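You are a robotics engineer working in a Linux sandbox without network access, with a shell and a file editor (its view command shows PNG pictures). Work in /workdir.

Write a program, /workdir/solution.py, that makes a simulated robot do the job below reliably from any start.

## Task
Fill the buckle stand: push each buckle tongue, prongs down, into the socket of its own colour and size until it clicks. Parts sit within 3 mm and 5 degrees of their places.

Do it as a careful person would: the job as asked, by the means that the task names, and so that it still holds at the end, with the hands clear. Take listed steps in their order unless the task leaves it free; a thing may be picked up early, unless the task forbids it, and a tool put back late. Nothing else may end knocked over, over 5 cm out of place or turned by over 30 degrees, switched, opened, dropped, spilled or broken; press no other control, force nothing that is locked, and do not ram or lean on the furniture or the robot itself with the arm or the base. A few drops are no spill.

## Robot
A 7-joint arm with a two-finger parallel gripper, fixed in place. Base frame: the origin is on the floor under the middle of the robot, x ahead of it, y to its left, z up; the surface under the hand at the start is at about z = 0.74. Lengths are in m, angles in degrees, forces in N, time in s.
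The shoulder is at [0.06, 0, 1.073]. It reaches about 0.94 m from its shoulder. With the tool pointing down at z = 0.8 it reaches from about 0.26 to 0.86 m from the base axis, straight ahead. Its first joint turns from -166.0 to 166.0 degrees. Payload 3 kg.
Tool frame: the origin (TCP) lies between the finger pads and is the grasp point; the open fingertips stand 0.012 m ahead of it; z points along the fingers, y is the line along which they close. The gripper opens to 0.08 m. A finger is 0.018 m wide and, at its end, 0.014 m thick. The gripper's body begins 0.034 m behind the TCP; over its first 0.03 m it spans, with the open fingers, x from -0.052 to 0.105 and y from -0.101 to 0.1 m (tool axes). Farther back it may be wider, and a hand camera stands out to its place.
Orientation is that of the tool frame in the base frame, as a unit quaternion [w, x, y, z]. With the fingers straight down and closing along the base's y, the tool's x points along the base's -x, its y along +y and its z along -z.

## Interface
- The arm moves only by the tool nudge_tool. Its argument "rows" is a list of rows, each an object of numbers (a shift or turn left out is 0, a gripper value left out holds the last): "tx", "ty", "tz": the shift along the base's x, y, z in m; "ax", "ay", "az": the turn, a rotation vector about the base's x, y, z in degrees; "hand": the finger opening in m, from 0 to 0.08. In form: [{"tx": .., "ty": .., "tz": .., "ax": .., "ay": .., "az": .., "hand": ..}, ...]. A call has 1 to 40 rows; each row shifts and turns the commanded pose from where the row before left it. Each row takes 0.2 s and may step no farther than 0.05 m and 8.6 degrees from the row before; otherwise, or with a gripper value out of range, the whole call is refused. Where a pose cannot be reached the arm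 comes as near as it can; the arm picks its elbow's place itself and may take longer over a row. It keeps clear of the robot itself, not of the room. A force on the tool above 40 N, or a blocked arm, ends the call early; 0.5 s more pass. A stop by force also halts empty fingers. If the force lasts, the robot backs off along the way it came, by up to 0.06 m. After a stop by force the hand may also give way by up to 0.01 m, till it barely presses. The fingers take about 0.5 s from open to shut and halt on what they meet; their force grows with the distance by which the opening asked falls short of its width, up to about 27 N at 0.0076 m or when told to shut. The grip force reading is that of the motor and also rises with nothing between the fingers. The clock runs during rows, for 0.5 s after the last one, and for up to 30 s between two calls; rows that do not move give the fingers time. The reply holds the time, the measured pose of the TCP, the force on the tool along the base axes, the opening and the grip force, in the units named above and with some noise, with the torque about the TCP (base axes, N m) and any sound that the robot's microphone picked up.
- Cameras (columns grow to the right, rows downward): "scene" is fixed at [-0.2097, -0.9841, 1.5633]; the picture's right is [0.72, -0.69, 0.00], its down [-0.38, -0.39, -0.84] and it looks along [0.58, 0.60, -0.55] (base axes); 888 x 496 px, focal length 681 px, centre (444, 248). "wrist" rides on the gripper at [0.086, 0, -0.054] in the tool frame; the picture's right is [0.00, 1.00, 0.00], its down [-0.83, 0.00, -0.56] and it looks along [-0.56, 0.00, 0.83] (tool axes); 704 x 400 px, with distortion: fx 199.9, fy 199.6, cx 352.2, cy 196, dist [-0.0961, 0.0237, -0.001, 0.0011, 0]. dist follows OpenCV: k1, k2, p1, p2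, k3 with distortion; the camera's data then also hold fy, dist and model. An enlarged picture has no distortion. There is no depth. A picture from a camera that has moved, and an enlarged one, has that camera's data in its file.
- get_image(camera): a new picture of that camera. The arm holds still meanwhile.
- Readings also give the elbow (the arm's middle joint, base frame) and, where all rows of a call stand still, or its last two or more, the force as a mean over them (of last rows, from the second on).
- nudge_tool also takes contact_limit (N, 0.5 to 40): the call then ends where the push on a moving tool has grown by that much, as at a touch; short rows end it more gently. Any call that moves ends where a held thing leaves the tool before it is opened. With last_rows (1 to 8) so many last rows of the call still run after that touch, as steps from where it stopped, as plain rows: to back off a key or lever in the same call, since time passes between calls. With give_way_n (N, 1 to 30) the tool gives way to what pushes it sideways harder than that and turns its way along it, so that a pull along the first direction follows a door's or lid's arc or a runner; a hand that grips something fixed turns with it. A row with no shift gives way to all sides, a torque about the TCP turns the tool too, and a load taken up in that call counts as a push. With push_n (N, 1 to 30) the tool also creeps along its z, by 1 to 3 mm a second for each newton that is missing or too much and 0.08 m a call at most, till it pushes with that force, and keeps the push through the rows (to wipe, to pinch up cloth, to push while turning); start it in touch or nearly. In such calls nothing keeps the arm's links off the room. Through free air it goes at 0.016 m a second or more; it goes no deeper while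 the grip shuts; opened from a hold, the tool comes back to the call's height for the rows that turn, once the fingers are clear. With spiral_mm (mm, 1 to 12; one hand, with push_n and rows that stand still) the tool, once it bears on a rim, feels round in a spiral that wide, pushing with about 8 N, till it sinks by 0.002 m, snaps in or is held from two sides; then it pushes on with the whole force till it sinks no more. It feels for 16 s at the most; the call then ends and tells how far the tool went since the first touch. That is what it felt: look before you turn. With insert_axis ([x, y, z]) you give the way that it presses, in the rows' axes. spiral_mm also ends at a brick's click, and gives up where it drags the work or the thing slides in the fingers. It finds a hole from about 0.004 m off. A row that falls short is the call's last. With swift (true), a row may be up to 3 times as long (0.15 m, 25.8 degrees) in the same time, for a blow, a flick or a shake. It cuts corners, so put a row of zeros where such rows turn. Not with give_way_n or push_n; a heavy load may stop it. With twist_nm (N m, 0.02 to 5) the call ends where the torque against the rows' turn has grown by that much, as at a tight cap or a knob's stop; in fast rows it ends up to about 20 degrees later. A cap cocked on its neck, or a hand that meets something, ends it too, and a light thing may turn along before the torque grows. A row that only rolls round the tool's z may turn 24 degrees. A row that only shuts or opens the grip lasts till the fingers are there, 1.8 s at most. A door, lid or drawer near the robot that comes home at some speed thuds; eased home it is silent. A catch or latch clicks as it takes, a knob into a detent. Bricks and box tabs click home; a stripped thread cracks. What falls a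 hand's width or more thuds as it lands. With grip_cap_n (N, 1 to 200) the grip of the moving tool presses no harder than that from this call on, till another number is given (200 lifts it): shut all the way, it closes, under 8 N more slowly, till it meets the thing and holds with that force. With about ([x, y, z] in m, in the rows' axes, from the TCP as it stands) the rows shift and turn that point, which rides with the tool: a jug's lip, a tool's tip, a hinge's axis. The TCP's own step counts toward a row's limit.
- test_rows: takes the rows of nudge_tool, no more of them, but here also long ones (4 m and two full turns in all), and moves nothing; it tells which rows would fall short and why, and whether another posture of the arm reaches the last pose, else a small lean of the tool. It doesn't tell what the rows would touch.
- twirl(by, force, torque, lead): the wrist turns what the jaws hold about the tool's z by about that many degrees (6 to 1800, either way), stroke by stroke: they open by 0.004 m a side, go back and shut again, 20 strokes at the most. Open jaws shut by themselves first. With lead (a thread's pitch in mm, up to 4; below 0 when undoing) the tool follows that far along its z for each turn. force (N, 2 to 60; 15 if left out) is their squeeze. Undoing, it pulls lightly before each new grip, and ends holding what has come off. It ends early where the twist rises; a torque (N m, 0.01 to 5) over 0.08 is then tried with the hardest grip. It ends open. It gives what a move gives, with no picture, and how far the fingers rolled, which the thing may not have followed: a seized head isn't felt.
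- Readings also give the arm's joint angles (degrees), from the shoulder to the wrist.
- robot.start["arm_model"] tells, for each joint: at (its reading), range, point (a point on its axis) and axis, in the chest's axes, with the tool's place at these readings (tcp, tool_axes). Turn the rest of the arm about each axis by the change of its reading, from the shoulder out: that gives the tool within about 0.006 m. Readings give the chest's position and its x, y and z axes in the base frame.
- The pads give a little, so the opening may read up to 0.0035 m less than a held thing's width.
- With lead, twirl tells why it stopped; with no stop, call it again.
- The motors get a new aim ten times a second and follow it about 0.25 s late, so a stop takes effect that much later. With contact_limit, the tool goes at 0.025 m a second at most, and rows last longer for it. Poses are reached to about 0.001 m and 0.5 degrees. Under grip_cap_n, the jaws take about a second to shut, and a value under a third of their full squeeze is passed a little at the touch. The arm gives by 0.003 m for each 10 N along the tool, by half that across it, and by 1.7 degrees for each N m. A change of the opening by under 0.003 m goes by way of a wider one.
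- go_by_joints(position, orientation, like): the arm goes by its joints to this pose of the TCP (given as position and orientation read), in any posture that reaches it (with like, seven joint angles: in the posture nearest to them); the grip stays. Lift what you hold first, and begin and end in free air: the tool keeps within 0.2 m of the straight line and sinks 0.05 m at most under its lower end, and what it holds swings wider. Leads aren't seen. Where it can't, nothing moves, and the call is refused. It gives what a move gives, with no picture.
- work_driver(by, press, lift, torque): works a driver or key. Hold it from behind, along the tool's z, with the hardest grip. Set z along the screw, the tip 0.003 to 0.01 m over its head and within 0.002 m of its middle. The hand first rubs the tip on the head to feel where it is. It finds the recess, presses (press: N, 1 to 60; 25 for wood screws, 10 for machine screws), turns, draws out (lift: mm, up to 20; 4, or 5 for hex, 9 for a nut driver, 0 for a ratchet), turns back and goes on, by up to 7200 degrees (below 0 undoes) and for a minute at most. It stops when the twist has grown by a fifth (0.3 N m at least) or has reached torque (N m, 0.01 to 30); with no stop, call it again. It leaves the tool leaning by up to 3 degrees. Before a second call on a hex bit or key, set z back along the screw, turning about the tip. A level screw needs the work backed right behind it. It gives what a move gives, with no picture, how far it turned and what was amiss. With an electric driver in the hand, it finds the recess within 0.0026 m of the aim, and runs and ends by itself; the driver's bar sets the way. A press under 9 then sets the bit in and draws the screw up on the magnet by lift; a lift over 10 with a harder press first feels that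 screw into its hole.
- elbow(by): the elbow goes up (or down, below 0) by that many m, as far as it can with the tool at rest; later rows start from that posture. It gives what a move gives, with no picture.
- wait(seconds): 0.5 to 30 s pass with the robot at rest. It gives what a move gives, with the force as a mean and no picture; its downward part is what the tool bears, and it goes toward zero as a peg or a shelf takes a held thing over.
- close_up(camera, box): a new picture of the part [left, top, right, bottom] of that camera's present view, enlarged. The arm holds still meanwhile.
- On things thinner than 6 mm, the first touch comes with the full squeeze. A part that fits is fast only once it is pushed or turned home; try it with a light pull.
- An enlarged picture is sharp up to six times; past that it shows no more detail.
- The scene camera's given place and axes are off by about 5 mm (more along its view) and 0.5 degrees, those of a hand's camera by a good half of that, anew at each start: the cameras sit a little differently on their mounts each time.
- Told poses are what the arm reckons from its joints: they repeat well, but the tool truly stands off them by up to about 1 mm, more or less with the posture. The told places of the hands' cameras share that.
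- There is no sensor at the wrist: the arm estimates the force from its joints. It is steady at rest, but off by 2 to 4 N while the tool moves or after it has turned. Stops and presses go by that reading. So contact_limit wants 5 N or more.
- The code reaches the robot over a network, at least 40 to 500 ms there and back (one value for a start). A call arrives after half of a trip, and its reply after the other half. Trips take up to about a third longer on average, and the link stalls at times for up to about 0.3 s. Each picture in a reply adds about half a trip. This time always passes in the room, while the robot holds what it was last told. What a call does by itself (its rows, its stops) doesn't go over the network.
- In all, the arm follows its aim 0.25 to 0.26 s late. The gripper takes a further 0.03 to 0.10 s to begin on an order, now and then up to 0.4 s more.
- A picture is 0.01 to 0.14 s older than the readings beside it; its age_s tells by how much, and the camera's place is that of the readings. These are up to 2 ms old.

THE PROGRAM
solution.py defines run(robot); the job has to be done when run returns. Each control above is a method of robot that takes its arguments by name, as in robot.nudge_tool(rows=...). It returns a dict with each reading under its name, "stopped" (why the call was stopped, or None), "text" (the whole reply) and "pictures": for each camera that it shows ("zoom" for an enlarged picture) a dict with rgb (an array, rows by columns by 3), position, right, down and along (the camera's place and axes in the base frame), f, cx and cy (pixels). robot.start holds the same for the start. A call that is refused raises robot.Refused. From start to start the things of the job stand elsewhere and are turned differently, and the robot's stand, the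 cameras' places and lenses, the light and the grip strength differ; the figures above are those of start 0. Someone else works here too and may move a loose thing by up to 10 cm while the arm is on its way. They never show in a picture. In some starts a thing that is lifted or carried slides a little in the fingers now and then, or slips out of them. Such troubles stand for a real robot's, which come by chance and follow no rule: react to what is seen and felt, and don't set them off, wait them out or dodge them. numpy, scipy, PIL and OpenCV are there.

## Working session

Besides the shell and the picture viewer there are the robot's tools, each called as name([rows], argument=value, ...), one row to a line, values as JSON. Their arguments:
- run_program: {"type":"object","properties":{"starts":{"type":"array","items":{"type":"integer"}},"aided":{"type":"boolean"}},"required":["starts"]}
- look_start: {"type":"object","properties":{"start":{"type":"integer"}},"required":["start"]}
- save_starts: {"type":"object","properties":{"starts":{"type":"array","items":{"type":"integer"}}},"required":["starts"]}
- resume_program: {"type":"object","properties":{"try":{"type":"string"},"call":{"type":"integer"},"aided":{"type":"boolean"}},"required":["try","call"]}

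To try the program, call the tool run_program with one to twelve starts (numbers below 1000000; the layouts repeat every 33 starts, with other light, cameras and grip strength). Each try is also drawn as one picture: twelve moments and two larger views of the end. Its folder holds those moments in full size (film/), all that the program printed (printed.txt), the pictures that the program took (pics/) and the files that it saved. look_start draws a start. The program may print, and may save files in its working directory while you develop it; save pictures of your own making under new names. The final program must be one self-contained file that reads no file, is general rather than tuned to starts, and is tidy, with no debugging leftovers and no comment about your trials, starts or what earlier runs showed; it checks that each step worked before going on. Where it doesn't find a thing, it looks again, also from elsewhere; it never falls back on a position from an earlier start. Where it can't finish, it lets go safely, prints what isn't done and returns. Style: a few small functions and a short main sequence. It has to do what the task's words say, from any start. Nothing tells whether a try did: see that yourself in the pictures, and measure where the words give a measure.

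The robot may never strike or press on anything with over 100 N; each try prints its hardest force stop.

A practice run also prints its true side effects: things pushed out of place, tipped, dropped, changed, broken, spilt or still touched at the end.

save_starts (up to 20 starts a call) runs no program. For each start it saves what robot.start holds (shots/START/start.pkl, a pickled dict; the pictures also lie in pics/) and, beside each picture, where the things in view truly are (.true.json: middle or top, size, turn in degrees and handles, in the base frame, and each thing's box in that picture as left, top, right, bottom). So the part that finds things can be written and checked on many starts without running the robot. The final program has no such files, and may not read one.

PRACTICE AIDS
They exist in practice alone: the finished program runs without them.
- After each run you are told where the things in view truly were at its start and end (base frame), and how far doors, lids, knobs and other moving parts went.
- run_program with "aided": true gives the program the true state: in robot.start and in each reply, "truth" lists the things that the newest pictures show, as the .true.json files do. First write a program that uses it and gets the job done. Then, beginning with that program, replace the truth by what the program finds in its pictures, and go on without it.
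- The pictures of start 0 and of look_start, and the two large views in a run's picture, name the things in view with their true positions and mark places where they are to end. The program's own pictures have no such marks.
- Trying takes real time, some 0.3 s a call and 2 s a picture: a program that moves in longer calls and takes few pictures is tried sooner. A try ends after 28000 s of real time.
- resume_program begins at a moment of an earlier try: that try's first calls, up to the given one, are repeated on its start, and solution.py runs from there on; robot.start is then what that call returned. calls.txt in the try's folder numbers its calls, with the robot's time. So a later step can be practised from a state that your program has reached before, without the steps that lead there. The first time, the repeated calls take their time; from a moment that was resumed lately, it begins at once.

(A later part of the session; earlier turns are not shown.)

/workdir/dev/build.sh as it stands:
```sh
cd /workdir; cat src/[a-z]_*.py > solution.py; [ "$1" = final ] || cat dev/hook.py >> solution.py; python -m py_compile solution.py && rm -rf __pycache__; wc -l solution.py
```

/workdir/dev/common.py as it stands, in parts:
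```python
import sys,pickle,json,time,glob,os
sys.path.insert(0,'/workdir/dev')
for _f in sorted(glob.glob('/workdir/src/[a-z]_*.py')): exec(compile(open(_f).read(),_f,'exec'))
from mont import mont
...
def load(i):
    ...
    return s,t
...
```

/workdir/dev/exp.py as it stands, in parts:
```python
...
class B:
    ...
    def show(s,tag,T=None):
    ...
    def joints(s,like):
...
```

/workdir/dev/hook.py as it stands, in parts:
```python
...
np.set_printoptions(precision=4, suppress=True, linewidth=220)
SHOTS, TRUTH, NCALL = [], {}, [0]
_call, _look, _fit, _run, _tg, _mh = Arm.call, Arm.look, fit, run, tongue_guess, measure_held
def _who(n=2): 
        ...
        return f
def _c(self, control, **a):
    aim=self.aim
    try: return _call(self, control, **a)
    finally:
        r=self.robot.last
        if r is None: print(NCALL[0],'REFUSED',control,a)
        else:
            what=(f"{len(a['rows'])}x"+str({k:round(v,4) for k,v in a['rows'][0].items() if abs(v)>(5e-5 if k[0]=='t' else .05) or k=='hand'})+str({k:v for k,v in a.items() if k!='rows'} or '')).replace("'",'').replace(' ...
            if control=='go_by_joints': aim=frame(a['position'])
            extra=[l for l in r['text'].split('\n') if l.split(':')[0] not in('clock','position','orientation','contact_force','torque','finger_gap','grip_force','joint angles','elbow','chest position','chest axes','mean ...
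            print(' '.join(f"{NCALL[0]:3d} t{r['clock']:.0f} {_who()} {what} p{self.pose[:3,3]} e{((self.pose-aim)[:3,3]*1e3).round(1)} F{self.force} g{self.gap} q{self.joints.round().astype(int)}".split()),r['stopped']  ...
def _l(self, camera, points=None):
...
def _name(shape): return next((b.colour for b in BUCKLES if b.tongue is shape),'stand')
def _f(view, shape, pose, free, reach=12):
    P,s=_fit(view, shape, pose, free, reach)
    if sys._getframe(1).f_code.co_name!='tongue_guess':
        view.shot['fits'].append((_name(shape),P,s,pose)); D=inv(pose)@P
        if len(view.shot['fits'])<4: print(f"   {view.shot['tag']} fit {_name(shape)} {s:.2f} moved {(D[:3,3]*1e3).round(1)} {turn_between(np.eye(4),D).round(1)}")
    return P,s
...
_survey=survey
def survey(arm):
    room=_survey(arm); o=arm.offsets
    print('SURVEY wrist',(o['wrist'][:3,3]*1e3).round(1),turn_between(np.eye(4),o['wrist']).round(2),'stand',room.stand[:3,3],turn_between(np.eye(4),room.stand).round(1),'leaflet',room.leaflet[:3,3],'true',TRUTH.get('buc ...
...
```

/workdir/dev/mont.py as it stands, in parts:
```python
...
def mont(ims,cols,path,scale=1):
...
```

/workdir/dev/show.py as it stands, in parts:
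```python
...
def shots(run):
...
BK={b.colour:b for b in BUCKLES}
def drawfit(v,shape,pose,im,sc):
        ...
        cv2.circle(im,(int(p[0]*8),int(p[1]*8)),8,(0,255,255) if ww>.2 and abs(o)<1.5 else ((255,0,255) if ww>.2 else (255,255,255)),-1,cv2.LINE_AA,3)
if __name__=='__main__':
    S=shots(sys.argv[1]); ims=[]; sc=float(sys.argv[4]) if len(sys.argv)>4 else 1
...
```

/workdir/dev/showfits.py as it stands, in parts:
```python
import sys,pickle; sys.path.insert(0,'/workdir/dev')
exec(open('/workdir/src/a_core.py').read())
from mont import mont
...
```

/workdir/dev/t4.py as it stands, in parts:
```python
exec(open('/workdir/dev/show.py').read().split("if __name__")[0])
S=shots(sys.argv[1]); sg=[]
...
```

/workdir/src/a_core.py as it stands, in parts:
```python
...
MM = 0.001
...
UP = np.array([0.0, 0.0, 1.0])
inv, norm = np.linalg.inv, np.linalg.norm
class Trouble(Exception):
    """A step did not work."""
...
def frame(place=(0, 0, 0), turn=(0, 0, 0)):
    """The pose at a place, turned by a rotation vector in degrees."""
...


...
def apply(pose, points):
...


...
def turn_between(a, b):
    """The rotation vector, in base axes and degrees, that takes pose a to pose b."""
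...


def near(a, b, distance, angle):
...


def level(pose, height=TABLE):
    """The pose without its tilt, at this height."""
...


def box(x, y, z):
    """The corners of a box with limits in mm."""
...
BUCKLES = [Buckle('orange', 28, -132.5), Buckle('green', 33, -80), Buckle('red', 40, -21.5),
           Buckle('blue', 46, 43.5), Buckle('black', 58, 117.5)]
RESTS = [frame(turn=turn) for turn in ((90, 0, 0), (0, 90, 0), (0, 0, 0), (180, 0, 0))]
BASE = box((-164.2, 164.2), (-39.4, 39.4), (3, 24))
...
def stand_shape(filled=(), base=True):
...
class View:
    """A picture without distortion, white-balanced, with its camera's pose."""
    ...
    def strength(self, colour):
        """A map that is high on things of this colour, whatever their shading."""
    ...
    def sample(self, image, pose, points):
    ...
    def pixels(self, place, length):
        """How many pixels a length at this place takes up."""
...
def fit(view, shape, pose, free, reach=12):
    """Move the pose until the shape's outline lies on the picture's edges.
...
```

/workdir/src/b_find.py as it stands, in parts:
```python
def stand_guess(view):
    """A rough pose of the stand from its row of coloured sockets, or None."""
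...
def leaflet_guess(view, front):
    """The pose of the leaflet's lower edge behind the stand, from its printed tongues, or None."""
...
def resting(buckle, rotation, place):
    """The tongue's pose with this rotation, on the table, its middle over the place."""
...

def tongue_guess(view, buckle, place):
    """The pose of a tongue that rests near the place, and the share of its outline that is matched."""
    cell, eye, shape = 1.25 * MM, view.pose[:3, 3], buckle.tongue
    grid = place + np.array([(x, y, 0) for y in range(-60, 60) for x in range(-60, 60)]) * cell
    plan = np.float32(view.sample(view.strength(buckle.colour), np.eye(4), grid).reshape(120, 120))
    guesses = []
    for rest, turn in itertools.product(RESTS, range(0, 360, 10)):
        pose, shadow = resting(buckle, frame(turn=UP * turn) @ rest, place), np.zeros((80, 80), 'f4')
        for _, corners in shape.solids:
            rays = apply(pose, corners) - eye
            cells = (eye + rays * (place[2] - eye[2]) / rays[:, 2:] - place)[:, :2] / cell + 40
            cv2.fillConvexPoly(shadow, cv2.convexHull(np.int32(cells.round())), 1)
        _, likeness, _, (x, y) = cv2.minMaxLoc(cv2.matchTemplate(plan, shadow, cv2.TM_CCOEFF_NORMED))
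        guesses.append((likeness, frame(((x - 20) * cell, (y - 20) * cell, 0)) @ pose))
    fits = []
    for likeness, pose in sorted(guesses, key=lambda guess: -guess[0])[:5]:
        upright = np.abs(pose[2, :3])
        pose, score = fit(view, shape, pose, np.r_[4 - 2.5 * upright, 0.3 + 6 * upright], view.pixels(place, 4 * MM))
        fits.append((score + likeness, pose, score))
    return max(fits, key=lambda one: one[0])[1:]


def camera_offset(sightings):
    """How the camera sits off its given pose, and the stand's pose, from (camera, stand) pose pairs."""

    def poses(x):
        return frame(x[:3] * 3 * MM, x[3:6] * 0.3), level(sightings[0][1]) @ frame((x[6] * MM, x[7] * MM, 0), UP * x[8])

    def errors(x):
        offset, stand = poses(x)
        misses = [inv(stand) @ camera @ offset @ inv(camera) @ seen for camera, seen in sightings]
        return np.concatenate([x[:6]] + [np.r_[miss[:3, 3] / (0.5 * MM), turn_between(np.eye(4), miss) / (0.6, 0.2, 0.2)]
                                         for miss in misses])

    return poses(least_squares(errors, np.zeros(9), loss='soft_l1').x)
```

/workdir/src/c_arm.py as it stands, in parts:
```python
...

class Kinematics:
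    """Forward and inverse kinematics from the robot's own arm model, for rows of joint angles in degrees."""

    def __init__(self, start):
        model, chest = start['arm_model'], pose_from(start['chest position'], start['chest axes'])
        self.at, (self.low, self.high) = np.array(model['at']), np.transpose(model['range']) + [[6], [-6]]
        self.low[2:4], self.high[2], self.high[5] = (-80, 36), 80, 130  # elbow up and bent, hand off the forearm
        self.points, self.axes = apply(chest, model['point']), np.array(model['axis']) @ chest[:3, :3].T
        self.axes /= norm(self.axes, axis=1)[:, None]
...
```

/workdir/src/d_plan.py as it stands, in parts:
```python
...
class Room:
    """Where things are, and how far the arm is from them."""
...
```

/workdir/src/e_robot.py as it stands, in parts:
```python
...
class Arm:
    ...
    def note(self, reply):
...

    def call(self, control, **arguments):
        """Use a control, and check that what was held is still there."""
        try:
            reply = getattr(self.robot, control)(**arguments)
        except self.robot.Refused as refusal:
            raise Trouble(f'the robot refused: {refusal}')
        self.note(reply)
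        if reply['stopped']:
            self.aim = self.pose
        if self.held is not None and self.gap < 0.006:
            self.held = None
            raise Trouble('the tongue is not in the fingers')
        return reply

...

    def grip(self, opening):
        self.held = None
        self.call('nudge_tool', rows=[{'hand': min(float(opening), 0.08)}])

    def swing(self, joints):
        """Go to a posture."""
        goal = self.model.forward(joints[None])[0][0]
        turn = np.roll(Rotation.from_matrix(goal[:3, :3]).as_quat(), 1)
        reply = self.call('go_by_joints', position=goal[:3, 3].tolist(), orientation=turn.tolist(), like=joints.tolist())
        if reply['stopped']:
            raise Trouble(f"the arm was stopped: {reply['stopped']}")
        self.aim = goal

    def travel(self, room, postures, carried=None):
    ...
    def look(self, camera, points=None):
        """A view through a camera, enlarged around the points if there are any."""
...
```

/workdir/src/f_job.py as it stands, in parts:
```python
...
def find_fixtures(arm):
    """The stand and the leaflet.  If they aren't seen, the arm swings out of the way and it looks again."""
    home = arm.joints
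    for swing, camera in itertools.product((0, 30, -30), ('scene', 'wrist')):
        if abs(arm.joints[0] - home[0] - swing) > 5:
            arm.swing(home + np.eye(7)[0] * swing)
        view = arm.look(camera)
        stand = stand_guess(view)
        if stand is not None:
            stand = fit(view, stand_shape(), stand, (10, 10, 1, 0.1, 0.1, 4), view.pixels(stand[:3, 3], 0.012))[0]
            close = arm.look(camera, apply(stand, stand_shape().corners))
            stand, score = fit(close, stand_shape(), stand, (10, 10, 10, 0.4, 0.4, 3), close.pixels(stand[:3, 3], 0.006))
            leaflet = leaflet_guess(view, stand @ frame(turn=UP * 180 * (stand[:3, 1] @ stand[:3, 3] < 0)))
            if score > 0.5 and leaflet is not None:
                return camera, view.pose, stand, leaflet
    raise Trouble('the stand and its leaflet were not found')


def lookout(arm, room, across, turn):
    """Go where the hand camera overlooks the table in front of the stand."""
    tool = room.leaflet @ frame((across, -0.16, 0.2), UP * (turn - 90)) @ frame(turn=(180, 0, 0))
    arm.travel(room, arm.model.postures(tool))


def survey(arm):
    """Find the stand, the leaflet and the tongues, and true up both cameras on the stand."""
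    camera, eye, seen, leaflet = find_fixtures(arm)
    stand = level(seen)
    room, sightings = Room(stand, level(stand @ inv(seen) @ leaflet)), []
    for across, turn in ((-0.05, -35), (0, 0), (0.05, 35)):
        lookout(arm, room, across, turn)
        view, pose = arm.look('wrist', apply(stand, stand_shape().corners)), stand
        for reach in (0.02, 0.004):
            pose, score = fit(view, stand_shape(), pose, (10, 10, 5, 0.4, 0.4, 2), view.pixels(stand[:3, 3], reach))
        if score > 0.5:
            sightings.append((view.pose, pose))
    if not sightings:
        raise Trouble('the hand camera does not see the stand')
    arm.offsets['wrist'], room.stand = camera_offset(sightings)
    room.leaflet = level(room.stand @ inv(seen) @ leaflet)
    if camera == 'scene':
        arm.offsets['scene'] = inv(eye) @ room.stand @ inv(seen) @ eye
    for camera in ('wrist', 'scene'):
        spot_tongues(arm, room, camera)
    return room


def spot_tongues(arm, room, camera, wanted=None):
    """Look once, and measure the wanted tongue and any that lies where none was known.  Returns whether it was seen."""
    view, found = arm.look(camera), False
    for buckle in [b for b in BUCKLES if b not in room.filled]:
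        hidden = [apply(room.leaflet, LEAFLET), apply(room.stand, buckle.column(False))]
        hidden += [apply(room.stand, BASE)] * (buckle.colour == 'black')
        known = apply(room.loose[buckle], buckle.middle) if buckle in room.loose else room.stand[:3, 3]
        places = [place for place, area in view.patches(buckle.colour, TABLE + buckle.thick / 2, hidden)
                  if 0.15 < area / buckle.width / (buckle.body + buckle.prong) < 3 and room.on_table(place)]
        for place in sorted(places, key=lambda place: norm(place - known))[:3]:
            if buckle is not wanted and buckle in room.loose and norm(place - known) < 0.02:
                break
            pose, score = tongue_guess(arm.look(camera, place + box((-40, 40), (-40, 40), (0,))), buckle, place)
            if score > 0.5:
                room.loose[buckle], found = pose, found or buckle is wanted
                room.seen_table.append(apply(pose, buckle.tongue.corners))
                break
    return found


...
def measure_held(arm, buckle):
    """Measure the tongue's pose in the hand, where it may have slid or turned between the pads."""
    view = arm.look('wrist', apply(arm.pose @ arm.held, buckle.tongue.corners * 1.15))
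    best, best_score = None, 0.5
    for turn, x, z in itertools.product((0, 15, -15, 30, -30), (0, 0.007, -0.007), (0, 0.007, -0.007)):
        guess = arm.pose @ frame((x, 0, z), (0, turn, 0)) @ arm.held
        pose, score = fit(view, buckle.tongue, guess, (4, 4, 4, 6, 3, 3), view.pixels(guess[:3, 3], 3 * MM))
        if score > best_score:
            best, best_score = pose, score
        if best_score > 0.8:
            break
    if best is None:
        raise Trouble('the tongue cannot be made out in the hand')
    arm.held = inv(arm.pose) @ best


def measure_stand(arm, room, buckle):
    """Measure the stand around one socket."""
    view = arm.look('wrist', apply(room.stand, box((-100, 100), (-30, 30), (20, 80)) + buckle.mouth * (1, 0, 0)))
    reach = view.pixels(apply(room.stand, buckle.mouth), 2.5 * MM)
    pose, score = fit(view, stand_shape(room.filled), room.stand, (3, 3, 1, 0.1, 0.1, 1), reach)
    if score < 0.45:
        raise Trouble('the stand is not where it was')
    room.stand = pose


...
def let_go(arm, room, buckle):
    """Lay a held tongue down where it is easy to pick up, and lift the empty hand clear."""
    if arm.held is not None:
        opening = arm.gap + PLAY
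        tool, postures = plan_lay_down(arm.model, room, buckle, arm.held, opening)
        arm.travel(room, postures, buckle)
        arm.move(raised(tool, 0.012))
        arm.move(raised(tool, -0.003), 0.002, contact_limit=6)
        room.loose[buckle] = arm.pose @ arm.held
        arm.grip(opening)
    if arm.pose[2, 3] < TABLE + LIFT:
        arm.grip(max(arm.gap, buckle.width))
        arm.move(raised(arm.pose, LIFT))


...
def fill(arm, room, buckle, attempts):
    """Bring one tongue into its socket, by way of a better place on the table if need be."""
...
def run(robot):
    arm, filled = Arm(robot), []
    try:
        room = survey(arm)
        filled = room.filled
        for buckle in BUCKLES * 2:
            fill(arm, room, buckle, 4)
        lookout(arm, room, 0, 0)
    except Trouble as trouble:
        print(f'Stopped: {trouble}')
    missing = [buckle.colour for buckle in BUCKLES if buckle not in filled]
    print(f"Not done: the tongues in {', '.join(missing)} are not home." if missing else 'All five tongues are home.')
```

View /workdir/dev/t.png

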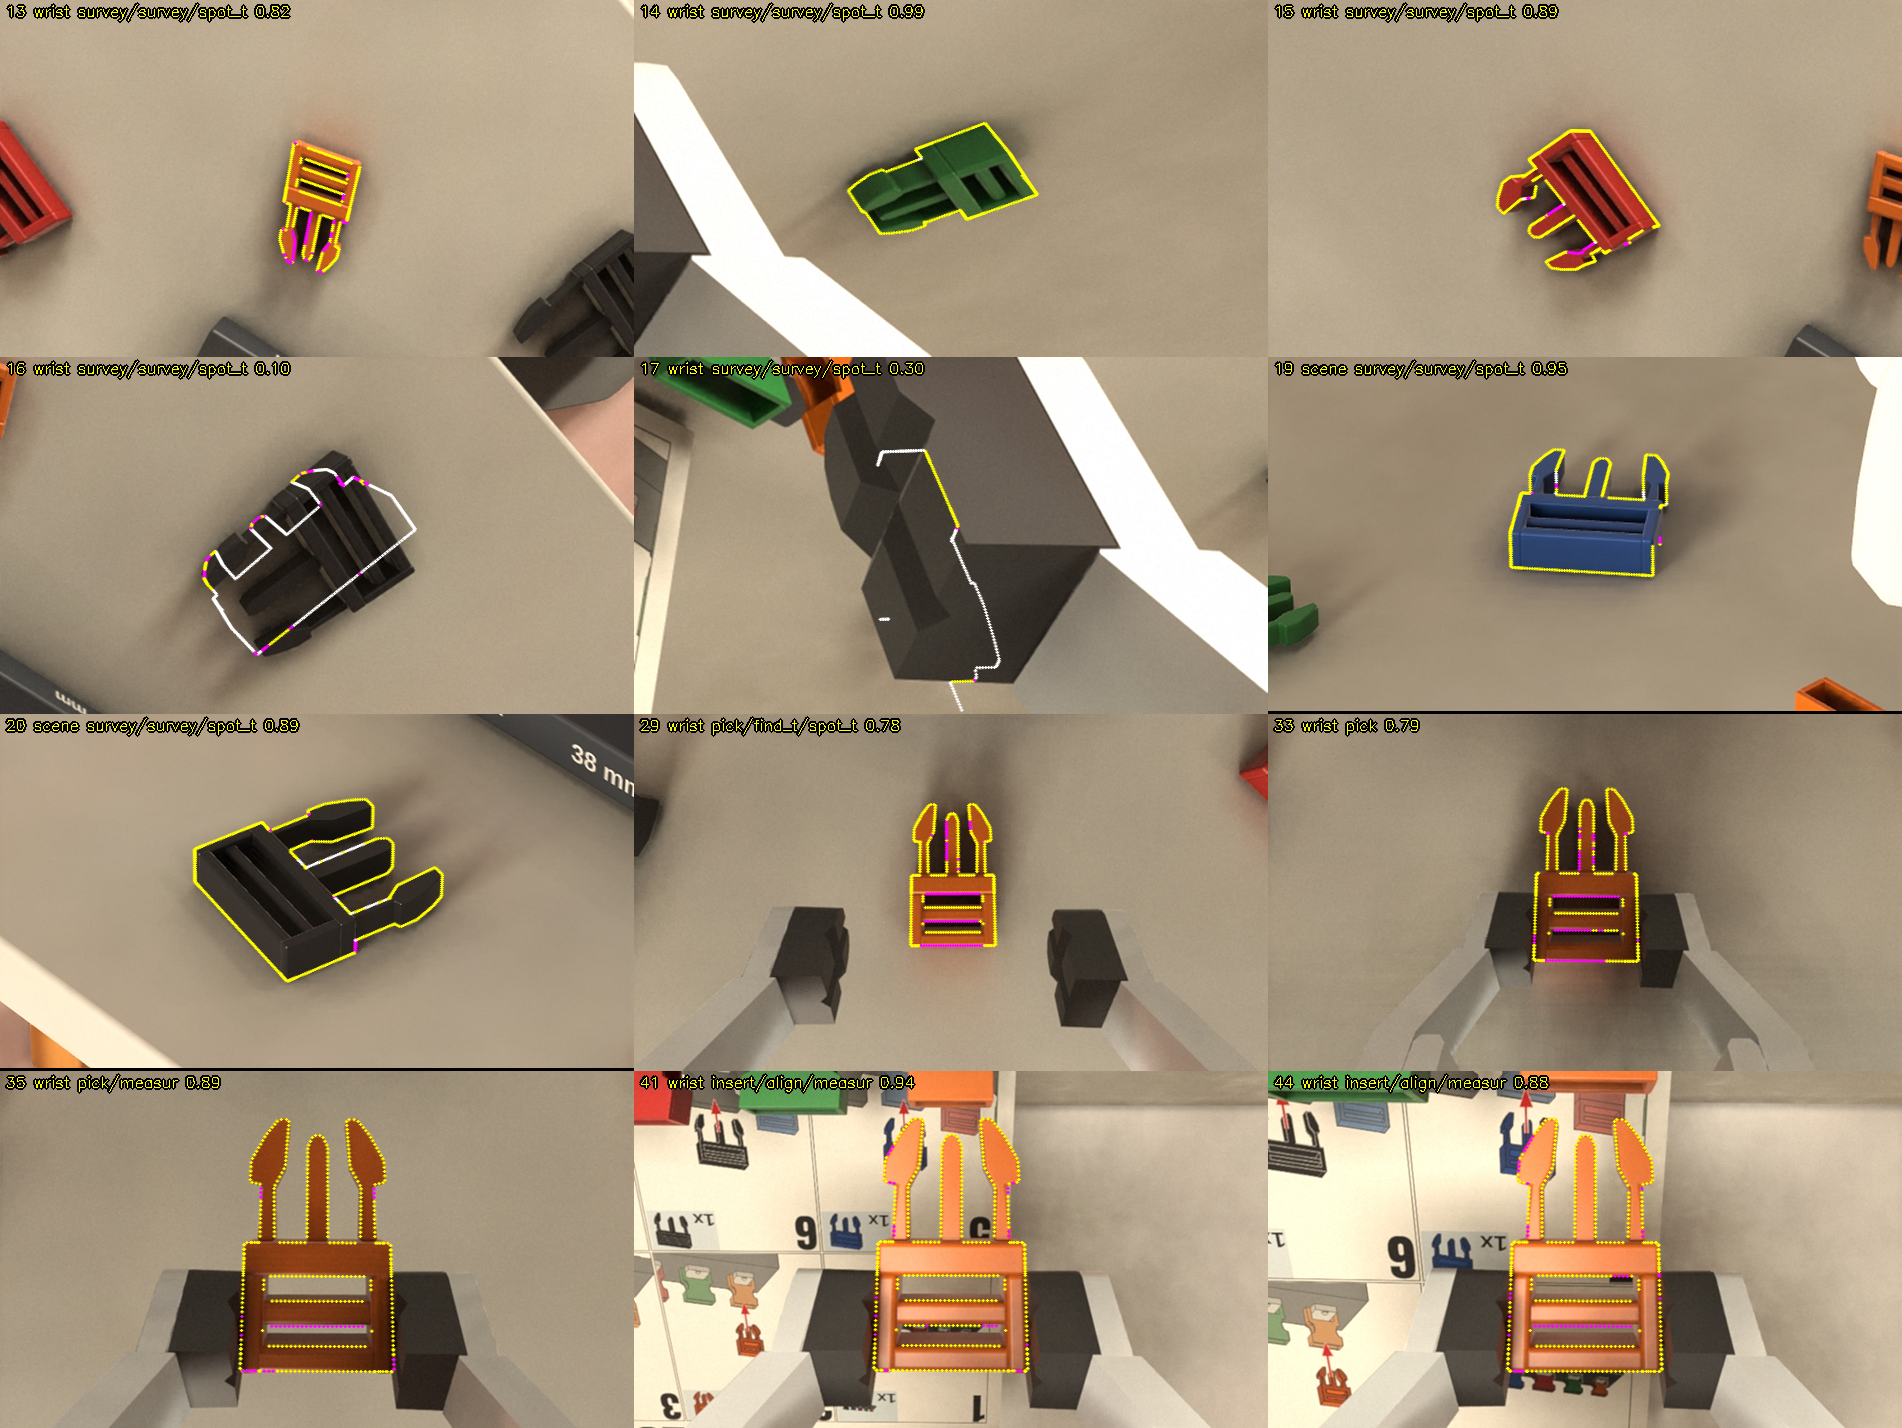

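```bash
cd /workdir && python - <<'E'
p='/workdir/src/b_find.py'; s=open(p).read()
a=s.index("def tongue_guess"); b=s.index("def camera_offset")
s=s[:a]+'''def silhouette_matches(view, buckle, place, rest):
    """Poses near the place of a tongue that rests this way up, the likeliest first."""
    cell, eye, matches = 1.25 * MM, view.pose[:3, 3], []
    grid = place + np.c_[np.mgrid[-60:60, -60:60].T.reshape(-1, 2), np.zeros(14400)] * cell
    plan = np.float32(view.sample(view.strength(buckle.colour), np.eye(4), grid).reshape(120, 120))
    for turn in range(0, 360, 10):
        pose, shadow = resting(buckle, frame(turn=UP * turn) @ rest, place), np.zeros((80, 80), 'f4')
        for _, corners in buckle.tongue.solids:
            rays = apply(pose, corners) - eye
            cells = (eye + rays * (place[2] - eye[2]) / rays[:, 2:] - place)[:, :2] / cell + 40
            cv2.fillConvexPoly(shadow, cv2.convexHull(np.int32(cells.round())), 1)
        _, likeness, _, (x, y) = cv2.minMaxLoc(cv2.matchTemplate(plan, shadow, cv2.TM_CCOEFF_NORMED))
        matches.append((likeness, frame(((x - 20) * cell, (y - 20) * cell, 0)) @ pose))
    return [pose for _, pose in sorted(matches, key=lambda match: -match[0])]


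def tongue_guess(view, buckle, place):
    """The pose of a tongue that rests near the place, and the share of its outline that is matched."""
    fits = []
    for rest, count in zip(RESTS, (8, 3, 2, 2)):
        upright = np.abs(rest[2, :3])
        fits += [fit(view, buckle.tongue, pose, np.r_[4 - 2.5 * upright, 0.3 + 6 * upright], view.pixels(place, 4 * MM))
                 for pose in silhouette_matches(view, buckle, place, rest)[:count]]
        if best(fits)[1] > 0.7:
            break
    return best(fits)


def stand_fit(view, guesses, filled=()):
    """The stand's pose, fitted from the best of some rough ones, and the share of its outline that is matched."""
    shape, fits = stand_shape(filled), [(None, 0)]
    for pose in [guess for guess in guesses if guess is not None]:
        for reach in (0.015, 0.006, 0.003):
            pose, score = fit(view, shape, pose, (10, 10, 4, 0.3, 0.3, 2), view.pixels(pose[:3, 3], reach))
        fits.append((pose, score))
    return best(fits)


'''+s[b:]
open(p,'w').write(s)
p='/workdir/src/a_core.py'; s=open(p).read()
s=s.rstrip('\n')+'''


def best(fits):
    return max(fits, key=lambda fitted: fitted[1])


'''
open(p,'w').write(s)
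E
cat > dev/t5.py <<'E'
exec(open('/workdir/dev/show.py').read().split("if __name__")[0])
ims=[]
for run in sys.argv[1:]:
  for i,s in shots(run).items():
    if s['fits'] and np.shape(s['fits'][0][3])==(3,):
        c,P0,s0,place=s['fits'][0]; t=s['truth'].get(c); b=BK[c]
        if s0>0.85 or not t: continue
        far=norm(np.array(t['centre'])-place)>0.04
        if far and i%5: continue
        v=View(s['pic'],s['offset']); t0=time.time(); P,sc=tongue_guess(v,b,place)
        e=norm(apply(P,b.middle)-t['centre'])*1e3; dy=(np.degrees(np.arctan2(-P[1,2],-P[0,2]))-90-t['yaw']+180)%360-180
        print(i,c,'FAR' if far else '','%.2f -> %.2f err %.1f %.1f up %.0f  %.1fs'%(s0,sc,e,dy,P[2,1],time.time()-t0),end=' | ')
        if not far and sc<0.7:
            im=s['pic']['rgb'][...,::-1].copy(); drawfit(v,b.tongue,P,im,1); cv2.putText(im,f"{s['tag']} {sc:.2f}",(5,16),0,.6,(0,255,255),2); ims.append(im)
if ims: mont(ims[:12],3,'dev/t.png',0.9)
E
python dev/t5.py 010
```

```text
13 orange  0.82 -> 0.82 err 1.9 -0.7 up 1  0.3s | 16 black  0.10 -> 0.76 err 2.3 -0.0 up 1  0.5s | 22 orange  0.82 -> 0.82 err 2.0 -0.5 up 1  0.3s | 29 orange  0.78 -> 0.78 err 2.9 -0.3 up 1  0.3s | 33 orange  0.79 -> 0.79 err 2.8 -0.5 up 1  0.3s | 59 orange  0.79 -> 0.79 err 3.2 -0.2 up 1  0.4s | 62 orange  0.80 -> 0.80 err 3.0 -0.1 up 1  0.3s | 91 orange  0.79 -> 0.79 err 2.6 -0.0 up 1  0.4s | 94 orange  0.75 -> 0.76 err 2.5 -0.1 up 1  0.3s | 123 orange  0.82 -> 0.82 err 2.6 -0.2 up 1  0.4s | 126 orange  0.80 -> 0.80 err 2.3 -0.2 up 1  0.3s | 175 black FAR 0.18 -> 0.18 err 445.2 -134.9 up 0  0.8s | 210 black FAR 0.11 -> 0.11 err 401.3 -3.7 up -0  0.8s | 215 black FAR 0.21 -> 0.20 err 407.1 -157.8 up -0  0.8s | 320 black FAR 0.14 -> 0.18 err 333.4 -36.3 up -0  0.7s | 335 black FAR 0.56 -> 0.56 err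 172.8 72.6 up -0  0.8s | 364 red  0.78 -> 0.79 err 2.8 -0.0 up 1  0.4s | 365 black  0.80 -> 0.80 err 1.8 -0.1 up 1  0.5s | 368 red  0.78 -> 0.78 err 3.0 -0.1 up 1  0.4s | 393 red  0.78 -> 0.78 err 2.7 0.0 up 1  0.4s | 396 red  0.78 -> 0.78 err 2.5 0.0 up 1  0.4s | 421 red  0.78 -> 0.78 err 2.9 -0.7 up 1  0.4s | 424 red  0.78 -> 0.78 err 2.8 -0.8 up 1  0.4s | 455 blue  0.46 -> 0.46 err 6.8 -0.4 up 1  0.8s | 604 black  0.81 -> 0.81 err 3.4 0.0 up 1  0.4s | 615 black  0.74 -> 0.74 err 2.2 0.0 up 1  0.5s | 618 black  0.76 -> 0.76 err 2.1 0.0 up 1  0.5s | 622 black  0.74 -> 0.74 err 2.4 0.1 up 1  0.5s | 643 black  0.68 -> 0.68 err 2.6 -0.4 up 1  0.8s | 645 black  0.68 -> 0.68 err 2.6 -0.4 up 1  0.8s | 649 black  0.72 -> 0.72 err 1.9 -0.4 up 1  0.5s | 672 black  0.39 -> 0.39 err 4.4 -0.0 up 1  0.8s | 676 black  0.17 -> 0.17 err 49.5 -174.8 up 1  0.9s | 684 black  0.50 -> 0.59 err 1.6 0.0 up 1  0.8s | 690 black  0.74 -> 0.74 err 2.3 -0.0 up 1  0.5s | 693 black  0.68 -> 0.68 err 2.2 -0.0 up 1  0.8s | 697 black  0.73 -> 0.73 err 2.0 -0.0 up 1  0.5s | 720 black  0.70 -> 0.70 err 2.2 -0.9 up 1  0.8s | 723 black  0.69 -> 0.69 err 2.2 -0.8 up 1  0.8s | 727 black  0.73 -> 0.73 err 2.0 -0.5 up 1  0.5s | 751 black  0.16 -> 0.18 err 48.2 -176.0 up 1  0.9s | 875 black FAR 0.12 -> 0.18 err 407.2 -169.8 up -0  0.8s | 880 black FAR 0.21 -> 0.21 err 410.6 -171.1 up -0  0.8s | 921 red  0.78 -> 0.78 err 3.0 -0.1 up 1  0.4s | 925 red  0.84 -> 0.85 err 2.9 -0.1 up 1  0.4s | 946 red  0.78 -> 0.78 err 2.8 -0.0 up 1  0.4s | 949 red  0.78 -> 0.78 err 2.9 -0.0 up 1  0.4s | 953 red  0.84 -> 0.84 err 2.5 -0.2 up 1  0.4s | 974 red  0.78 -> 0.78 err 3.1 -0.7 up 1  0.4s | 977 red  0.78 -> 0.78 err 3.2 -0.8 up 1  0.4s | 1002 red  0.78 -> 0.78 err 2.8 0.0 up 1  0.4s | 1005 red  0.77 -> 0.78 err 2.8 0.0 up 1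  0.4s | 1030 blue  0.76 -> 0.77 err 4.7 -0.6 up 1  0.3s | 1167 black  0.74 -> 0.74 err 3.4 -0.6 up 1  0.4s | 1178 black  0.70 -> 0.70 err 1.9 -0.6 up 1  0.5s | 1181 black  0.67 -> 0.67 err 2.0 -0.6 up 1  0.8s | 1185 black  0.73 -> 0.73 err 1.9 -0.6 up 1  0.5s | 1208 black  0.63 -> 0.63 err 1.8 -0.3 up 1  0.8s | 1211 black  0.72 -> 0.72 err 1.5 -0.3 up 1  0.5s | 1215 black  0.73 -> 0.73 err 2.0 -0.3 up 1  0.5s | 
```

View /workdir/dev/t.png

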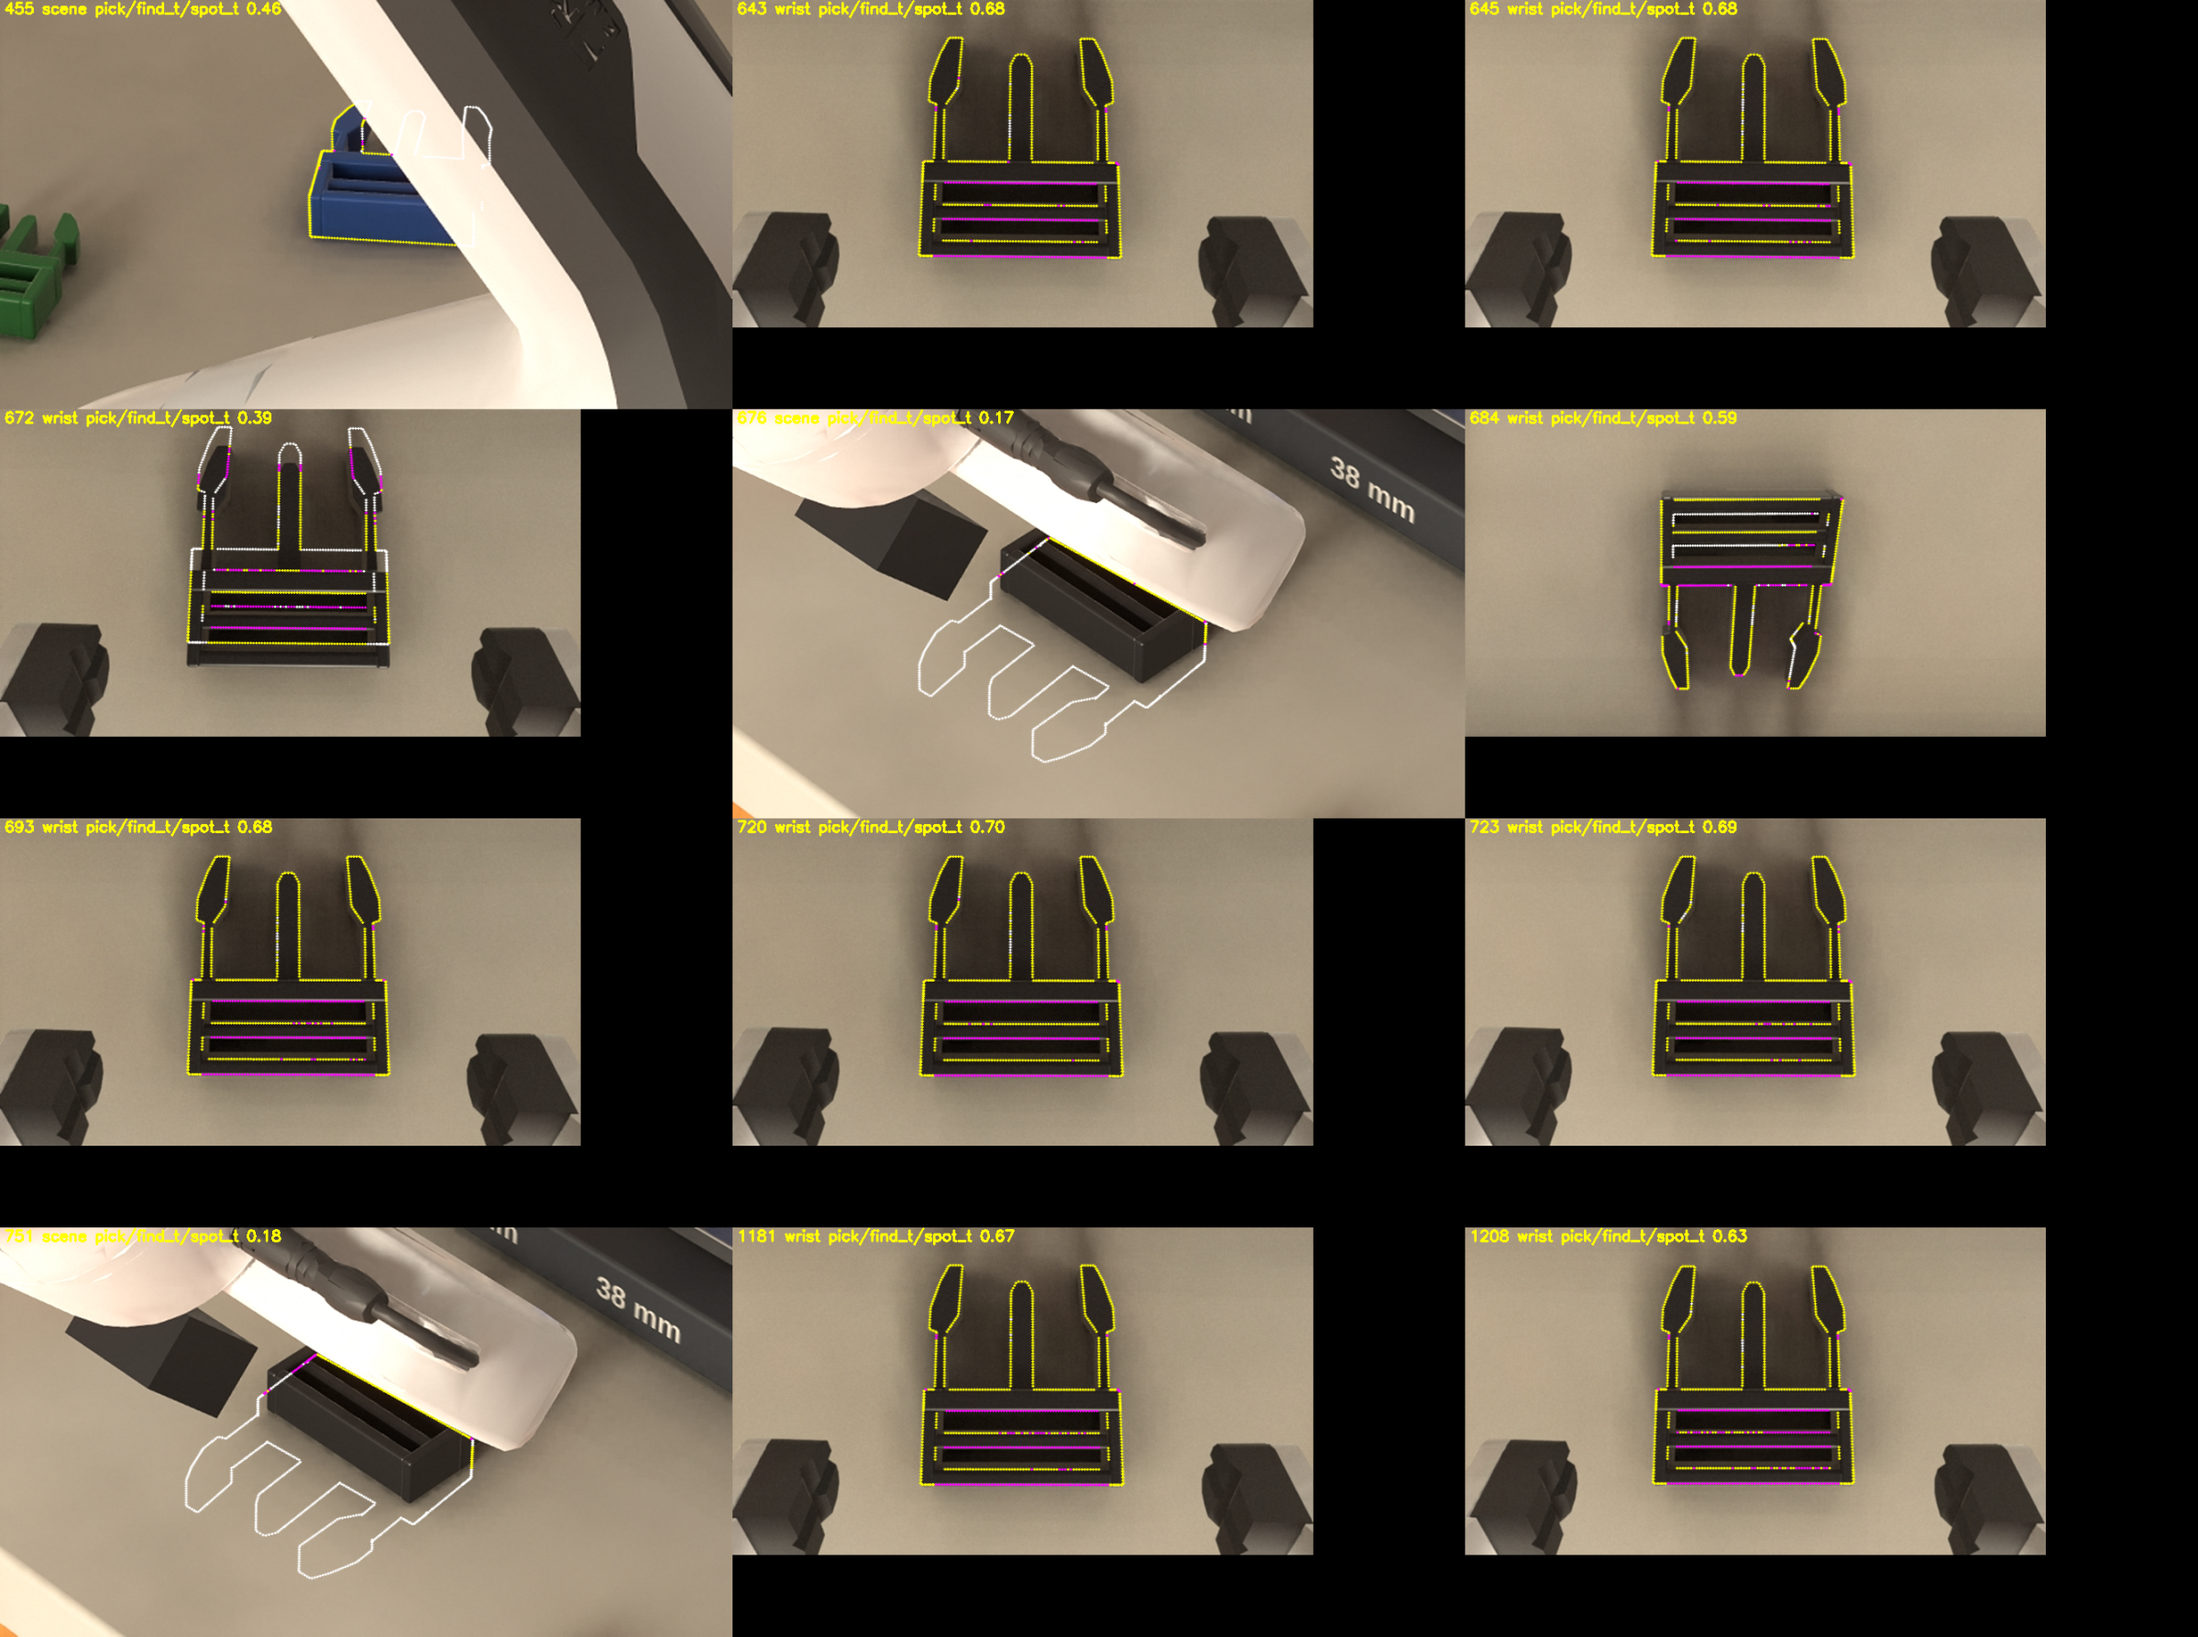

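```bash
cd /workdir && python - <<'E'
p='/workdir/src/b_find.py'; s=open(p).read()
s=s.replace('''    plan = np.float32(view.sample(view.strength(buckle.colour), np.eye(4), grid).reshape(120, 120))
''','''    plan = sharp(np.float32(view.sample(view.strength(buckle.colour), np.eye(4), grid).reshape(120, 120)))
''').replace("cv2.matchTemplate(plan, shadow,","cv2.matchTemplate(plan, sharp(shadow),")
s=s.replace('''def silhouette_matches(''','''def sharp(image):
    """The image without its soft shading."""
    return image - 0.9 * cv2.GaussianBlur(image, (0, 0), 3)


def silhouette_matches(''')
a=s.index("    fits = []\n    for rest, count"); b=s.index("def stand_fit")
s=s[:a]+'''    fits, reach = [], view.pixels(place, 3 * MM)
    for rest, count, credit in zip(RESTS, (6, 3, 2, 2), (1, 0.8, 0.8, 0.8)):
        upright = np.abs(rest[2, :3])
        free = np.r_[4 - 2.5 * upright, 0.3 + 6 * upright]
        guesses = silhouette_matches(view, buckle, place, rest)[:count]
        pose, _ = best(fit(view, buckle.tongue, guess, free, reach) for guess in guesses)
        pose, score = best(fit(view, buckle.tongue, pose @ frame(UP * z), free, reach) for z in (0, 0.004, -0.004))
        fits.append((pose, score * credit))
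        if score * credit > 0.65:
            break
    return best(fits)


'''+s[b:]
open(p,'w').write(s)

p='/workdir/src/e_robot.py'; s=open(p).read()
s=s.replace('''        if reply['stopped']:
            self.aim = self.pose
        if self.held''','''        if reply['stopped']:
            start, way = self.aim[:3, 3], (self.pose - self.aim)[:3, 3]
            self.aim = self.pose
        if self.held''') if False else s
a=s.index("    def call("); b=s.index("    def grip(")
s=s[:a]+'''    def call(self, control, goal, **arguments):
        """Use a control that takes the tool to a goal, and check that what was held is still there."""
        try:
            reply = getattr(self.robot, control)(**arguments)
        except self.robot.Refused as refusal:
            raise Trouble(f'the robot refused: {refusal}')
        self.note(reply)
        if reply['stopped']:
            way = (goal - self.aim)[:3, 3] + 1e-9
            on_line = frame(way * ((self.pose - goal)[:3, 3] @ way) / (way @ way)) @ goal
            goal = on_line if near(on_line, self.pose, 0.004, 2) else self.pose
        self.aim = goal
        if self.held is not None and self.gap < 0.006:
            self.held = None
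            raise Trouble('it has slipped out of the fingers')
        return reply['stopped']

    def move(self, goal, step=0.03, **limits):
        """Go straight to a tool pose.  Returns whether nothing stopped the move."""
        shift, turn = (goal - self.aim)[:3, 3], turn_between(self.aim, goal)
        count = int(np.clip(np.ceil(max(norm(shift) / step, norm(turn) / 6)), 1, 40))
        row = dict(zip(('tx', 'ty', 'tz', 'ax', 'ay', 'az'), (np.r_[shift, turn] / count).tolist()))
        return not self.call('nudge_tool', goal, rows=[row] * count, **limits)

'''+s[b:]
s=s.replace("self.call('nudge_tool', rows=[{'hand'","self.call('nudge_tool', self.aim, rows=[{'hand'")
s=s.replace('''        reply = self.call('go_by_joints', position=goal[:3, 3].tolist(), orientation=turn.tolist(), like=joints.tolist())
        if reply['stopped']:
            raise Trouble(f"the arm was stopped: {reply['stopped']}")
        self.aim = goal
''','''        if self.call('go_by_joints', goal, position=goal[:3, 3].tolist(), orientation=turn.tolist(), like=joints.tolist()):
            raise Trouble('the arm was stopped on its way')
''')
open(p,'w').write(s)

p='/workdir/dev/hook.py'; s=open(p).read()
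s=s.replace('''def _c(self, control, **a):
    aim=self.aim
    try: return _call(self, control, **a)''','''def _c(self, control, aim, **a):
    try: return _call(self, control, aim, **a)''').replace("            if control=='go_by_joints': aim=frame(a['position'])\n","").replace("r['stopped'] or '',extra or '')","(r['stopped'] or '')[:110],[e for e in extra if e!=r['stopped']] or '')")
s=s.replace("if sys._getframe(1).f_code.co_name!='tongue_guess':","if 'tongue_guess' not in (sys._getframe(1).f_code.co_qualname):").replace("if len(view.shot['fits'])<4:","if len(view.shot['fits'])<4 and (reach<view.pixels(P[:3,3],.0045) or _name(shape)!='stand'):")
s=s.replace("room=_survey(arm); o","room=ROOM[0]=_survey(arm); o").replace("SHOTS, TRUTH, NCALL = [], {}, [0]","SHOTS, TRUTH, NCALL, ROOM = [], {}, [0], [None]")
s=s.replace('''r['stopped'] or '')[:110],''','''r['stopped'] or '')[:110],_rel(self),''').replace("def _c(self,",'''def _rel(arm):
    if arm.held is None or 'insert' not in _who() or 'travel' in _who(): return ''
    R=ROOM[0]; T=arm.pose@arm.held; b=min(BUCKLES,key=lambda b:norm(apply(R.stand,b.mouth)-T[:3,3])); tip=apply(inv(R.stand)@T,UP*-b.prong)-b.mouth; sg=np.sign(R.stand[:3,1]@R.leaflet[:3,1])
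    return f"TIP {(tip*1e3*[1,sg,1]).round(1)} sh {(tip[2]+b.prong)*1e3:.1f} Fy {arm.force@R.stand[:3,1]*sg:.1f}"
def _c(self,''')
open(p,'w').write(s)

p='/workdir/src/f_job.py'; s=open(p).read()
a=s.index("        stand = stand_guess(view)\n"); b=s.index("def lookout")
s=s[:a]+'''        stand, score = stand_fit(view, [stand_guess(view)])
        if score > 0.5:
            stand, _ = stand_fit(arm.look(camera, apply(stand, stand_shape().corners)), [stand])
            leaflet = leaflet_guess(view, stand @ frame(turn=UP * 180 * (stand[:3, 1] @ stand[:3, 3] < 0)))
            if leaflet is not None:
                return camera, view.pose, stand, leaflet
    raise Trouble('the stand and its leaflet were not found')


'''+s[b:]
a=s.index("    stand = level(seen)\n"); b=s.index("    if not sightings:")
s=s[:a]+'''    room, sightings = Room(level(seen), level(leaflet)), []
    for across, turn in ((-0.05, -50), (0, 0), (0.05, 50)):
        lookout(arm, room, across, turn)
        view = arm.look('wrist', apply(room.stand, stand_shape().corners))
        stand, score = stand_fit(view, [room.stand, stand_guess(view)])
        if score > 0.6:
            sightings.append((view.pose, stand))
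'''+s[b:]
s=s.replace('''        hidden += [apply(room.stand, BASE)] * (buckle.colour == 'black')
''','''        if buckle.colour == 'black':
            hidden += [apply(room.stand, BASE)] + [apply(arm.pose, tip) for tip in fingertips(arm.gap)]
''')
s=s.replace("pose, score = fit(view, stand_shape(room.filled), room.stand, (3, 3, 1, 0.1, 0.1, 1), reach)\n    if score < 0.45:","pose, score = fit(view, stand_shape(room.filled, base=False), room.stand, (3, 3, 1.5, 0.1, 0.1, 0.7), reach)\n    if score < 0.5:")
a=s.index("    best, best_score = None, 0.5\n    for turn, x, z"); b=s.index("def measure_stand")
s=s[:a]+'''    fits = []
    for turn, x, z in itertools.product((0, 15, -15, 30, -30), (0, 0.007, -0.007), (0, 0.007, -0.007)):
        guess = arm.pose @ frame((x, 0, z), (0, turn, 0)) @ arm.held
        fits.append(fit(view, buckle.tongue, guess, (4, 4, 4, 6, 3, 3), view.pixels(guess[:3, 3], 3 * MM)))
        if best(fits)[1] > 0.75:
            break
    pose, score = best(fits)
    if score < 0.5:
        raise Trouble('it cannot be made out in the hand')
    arm.held = inv(arm.pose) @ pose


'''+s[b:]
s=s.replace("        arm.grip(max(arm.gap, buckle.width))\n","        if arm.gap < buckle.width + 0.005:\n            arm.grip(buckle.width + 0.012)\n")
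s=s.replace("for buckle in BUCKLES * 2:\n            fill(arm, room, buckle, 4)","for buckle in BUCKLES:\n            fill(arm, room, buckle, 4)")
open(p,'w').write(s)
p='/workdir/src/c_arm.py'; s=open(p).read()
s=s.replace('''class Kinematics:''','''def fingertips(gap):
    """The corners, in tool axes, of boxes around the two dark fingertips."""
    return [box((-12, 12), (side * (gap / 2 / MM - 2), side * (gap / 2 / MM + 17)), (-14, 14)) for side in (-1, 1)]


class Kinematics:''')
open(p,'w').write(s)
E
python dev/t5.py 010 | tr '|' '\n' | grep -E "black|blue" | tr '\n' '|'; bash dev/build.sh
```

```text
 16 black  0.10 -> 0.76 err 2.3 -0.0 up 1  0.5s | 175 black FAR 0.18 -> 0.17 err 442.9 159.9 up 0  1.1s | 210 black FAR 0.11 -> 0.20 err 405.7 -155.0 up -0  1.2s | 215 black FAR 0.21 -> 0.17 err 407.2 -157.0 up -0  1.0s | 320 black FAR 0.14 -> 0.21 err 328.0 -121.4 up 0  1.3s | 335 black FAR 0.56 -> 0.23 err 194.1 21.9 up -0  1.3s | 365 black  0.80 -> 0.80 err 1.8 -0.2 up 1  0.5s | 455 blue  0.46 -> 0.46 err 7.0 -0.4 up 1  1.1s | 604 black  0.81 -> 0.81 err 3.6 0.1 up 1  0.4s | 615 black  0.74 -> 0.75 err 2.2 0.0 up 1  0.5s | 618 black  0.76 -> 0.76 err 2.1 0.0 up 1  0.5s | 622 black  0.74 -> 0.74 err 2.4 0.1 up 1  0.4s | 643 black  0.68 -> 0.72 err 2.6 -0.4 up 1  0.5s | 645 black  0.68 -> 0.71 err 2.6 -0.4 up 1  0.5s | 649 black  0.72 -> 0.72 err 2.0 -0.4 up 1  0.5s | 672 black  0.39 -> 0.73 err 2.3 -0.0 up 1  0.5s | 676 black  0.17 -> 0.19 err 49.9 -175.7 up 1  1.5s | 684 black  0.50 -> 0.60 err 1.6 0.1 up 1  1.2s | 690 black  0.74 -> 0.70 err 2.3 -0.0 up 1  0.5s | 693 black  0.68 -> 0.72 err 2.2 -0.0 up 1  0.5s | 697 black  0.73 -> 0.73 err 2.0 -0.0 up 1  0.5s | 720 black  0.70 -> 0.73 err 2.3 -0.9 up 1  0.5s | 723 black  0.69 -> 0.73 err 2.2 -0.8 up 1  0.5s | 727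 black  0.73 -> 0.73 err 2.0 -0.5 up 1  0.5s | 751 black  0.16 -> 0.19 err 48.6 -176.9 up 1  1.4s | 875 black FAR 0.12 -> 0.20 err 407.4 -167.9 up -0  1.0s | 880 black FAR 0.21 -> 0.15 err 405.2 15.4 up -0  1.0s | 1030 blue  0.76 -> 0.77 err 4.5 -1.0 up 1  0.4s | 1167 black  0.74 -> 0.74 err 3.6 -0.6 up 1  0.4s | 1178 black  0.70 -> 0.73 err 1.9 -0.6 up 1  0.5s | 1181 black  0.67 -> 0.73 err 2.0 -0.6 up 1  0.5s | 1185 black  0.73 -> 0.73 err 1.9 -0.6 up 1  0.5s | 1208 black  0.63 -> 0.67 err 1.8 -0.3 up 1  0.5s | 1211 black  0.72 -> 0.74 err 1.6 -0.3 up 1  0.5s | 1215 black  0.73 -> 0.73 err 2.0 -0.3 up 1  0.5s |978 solution.py
```

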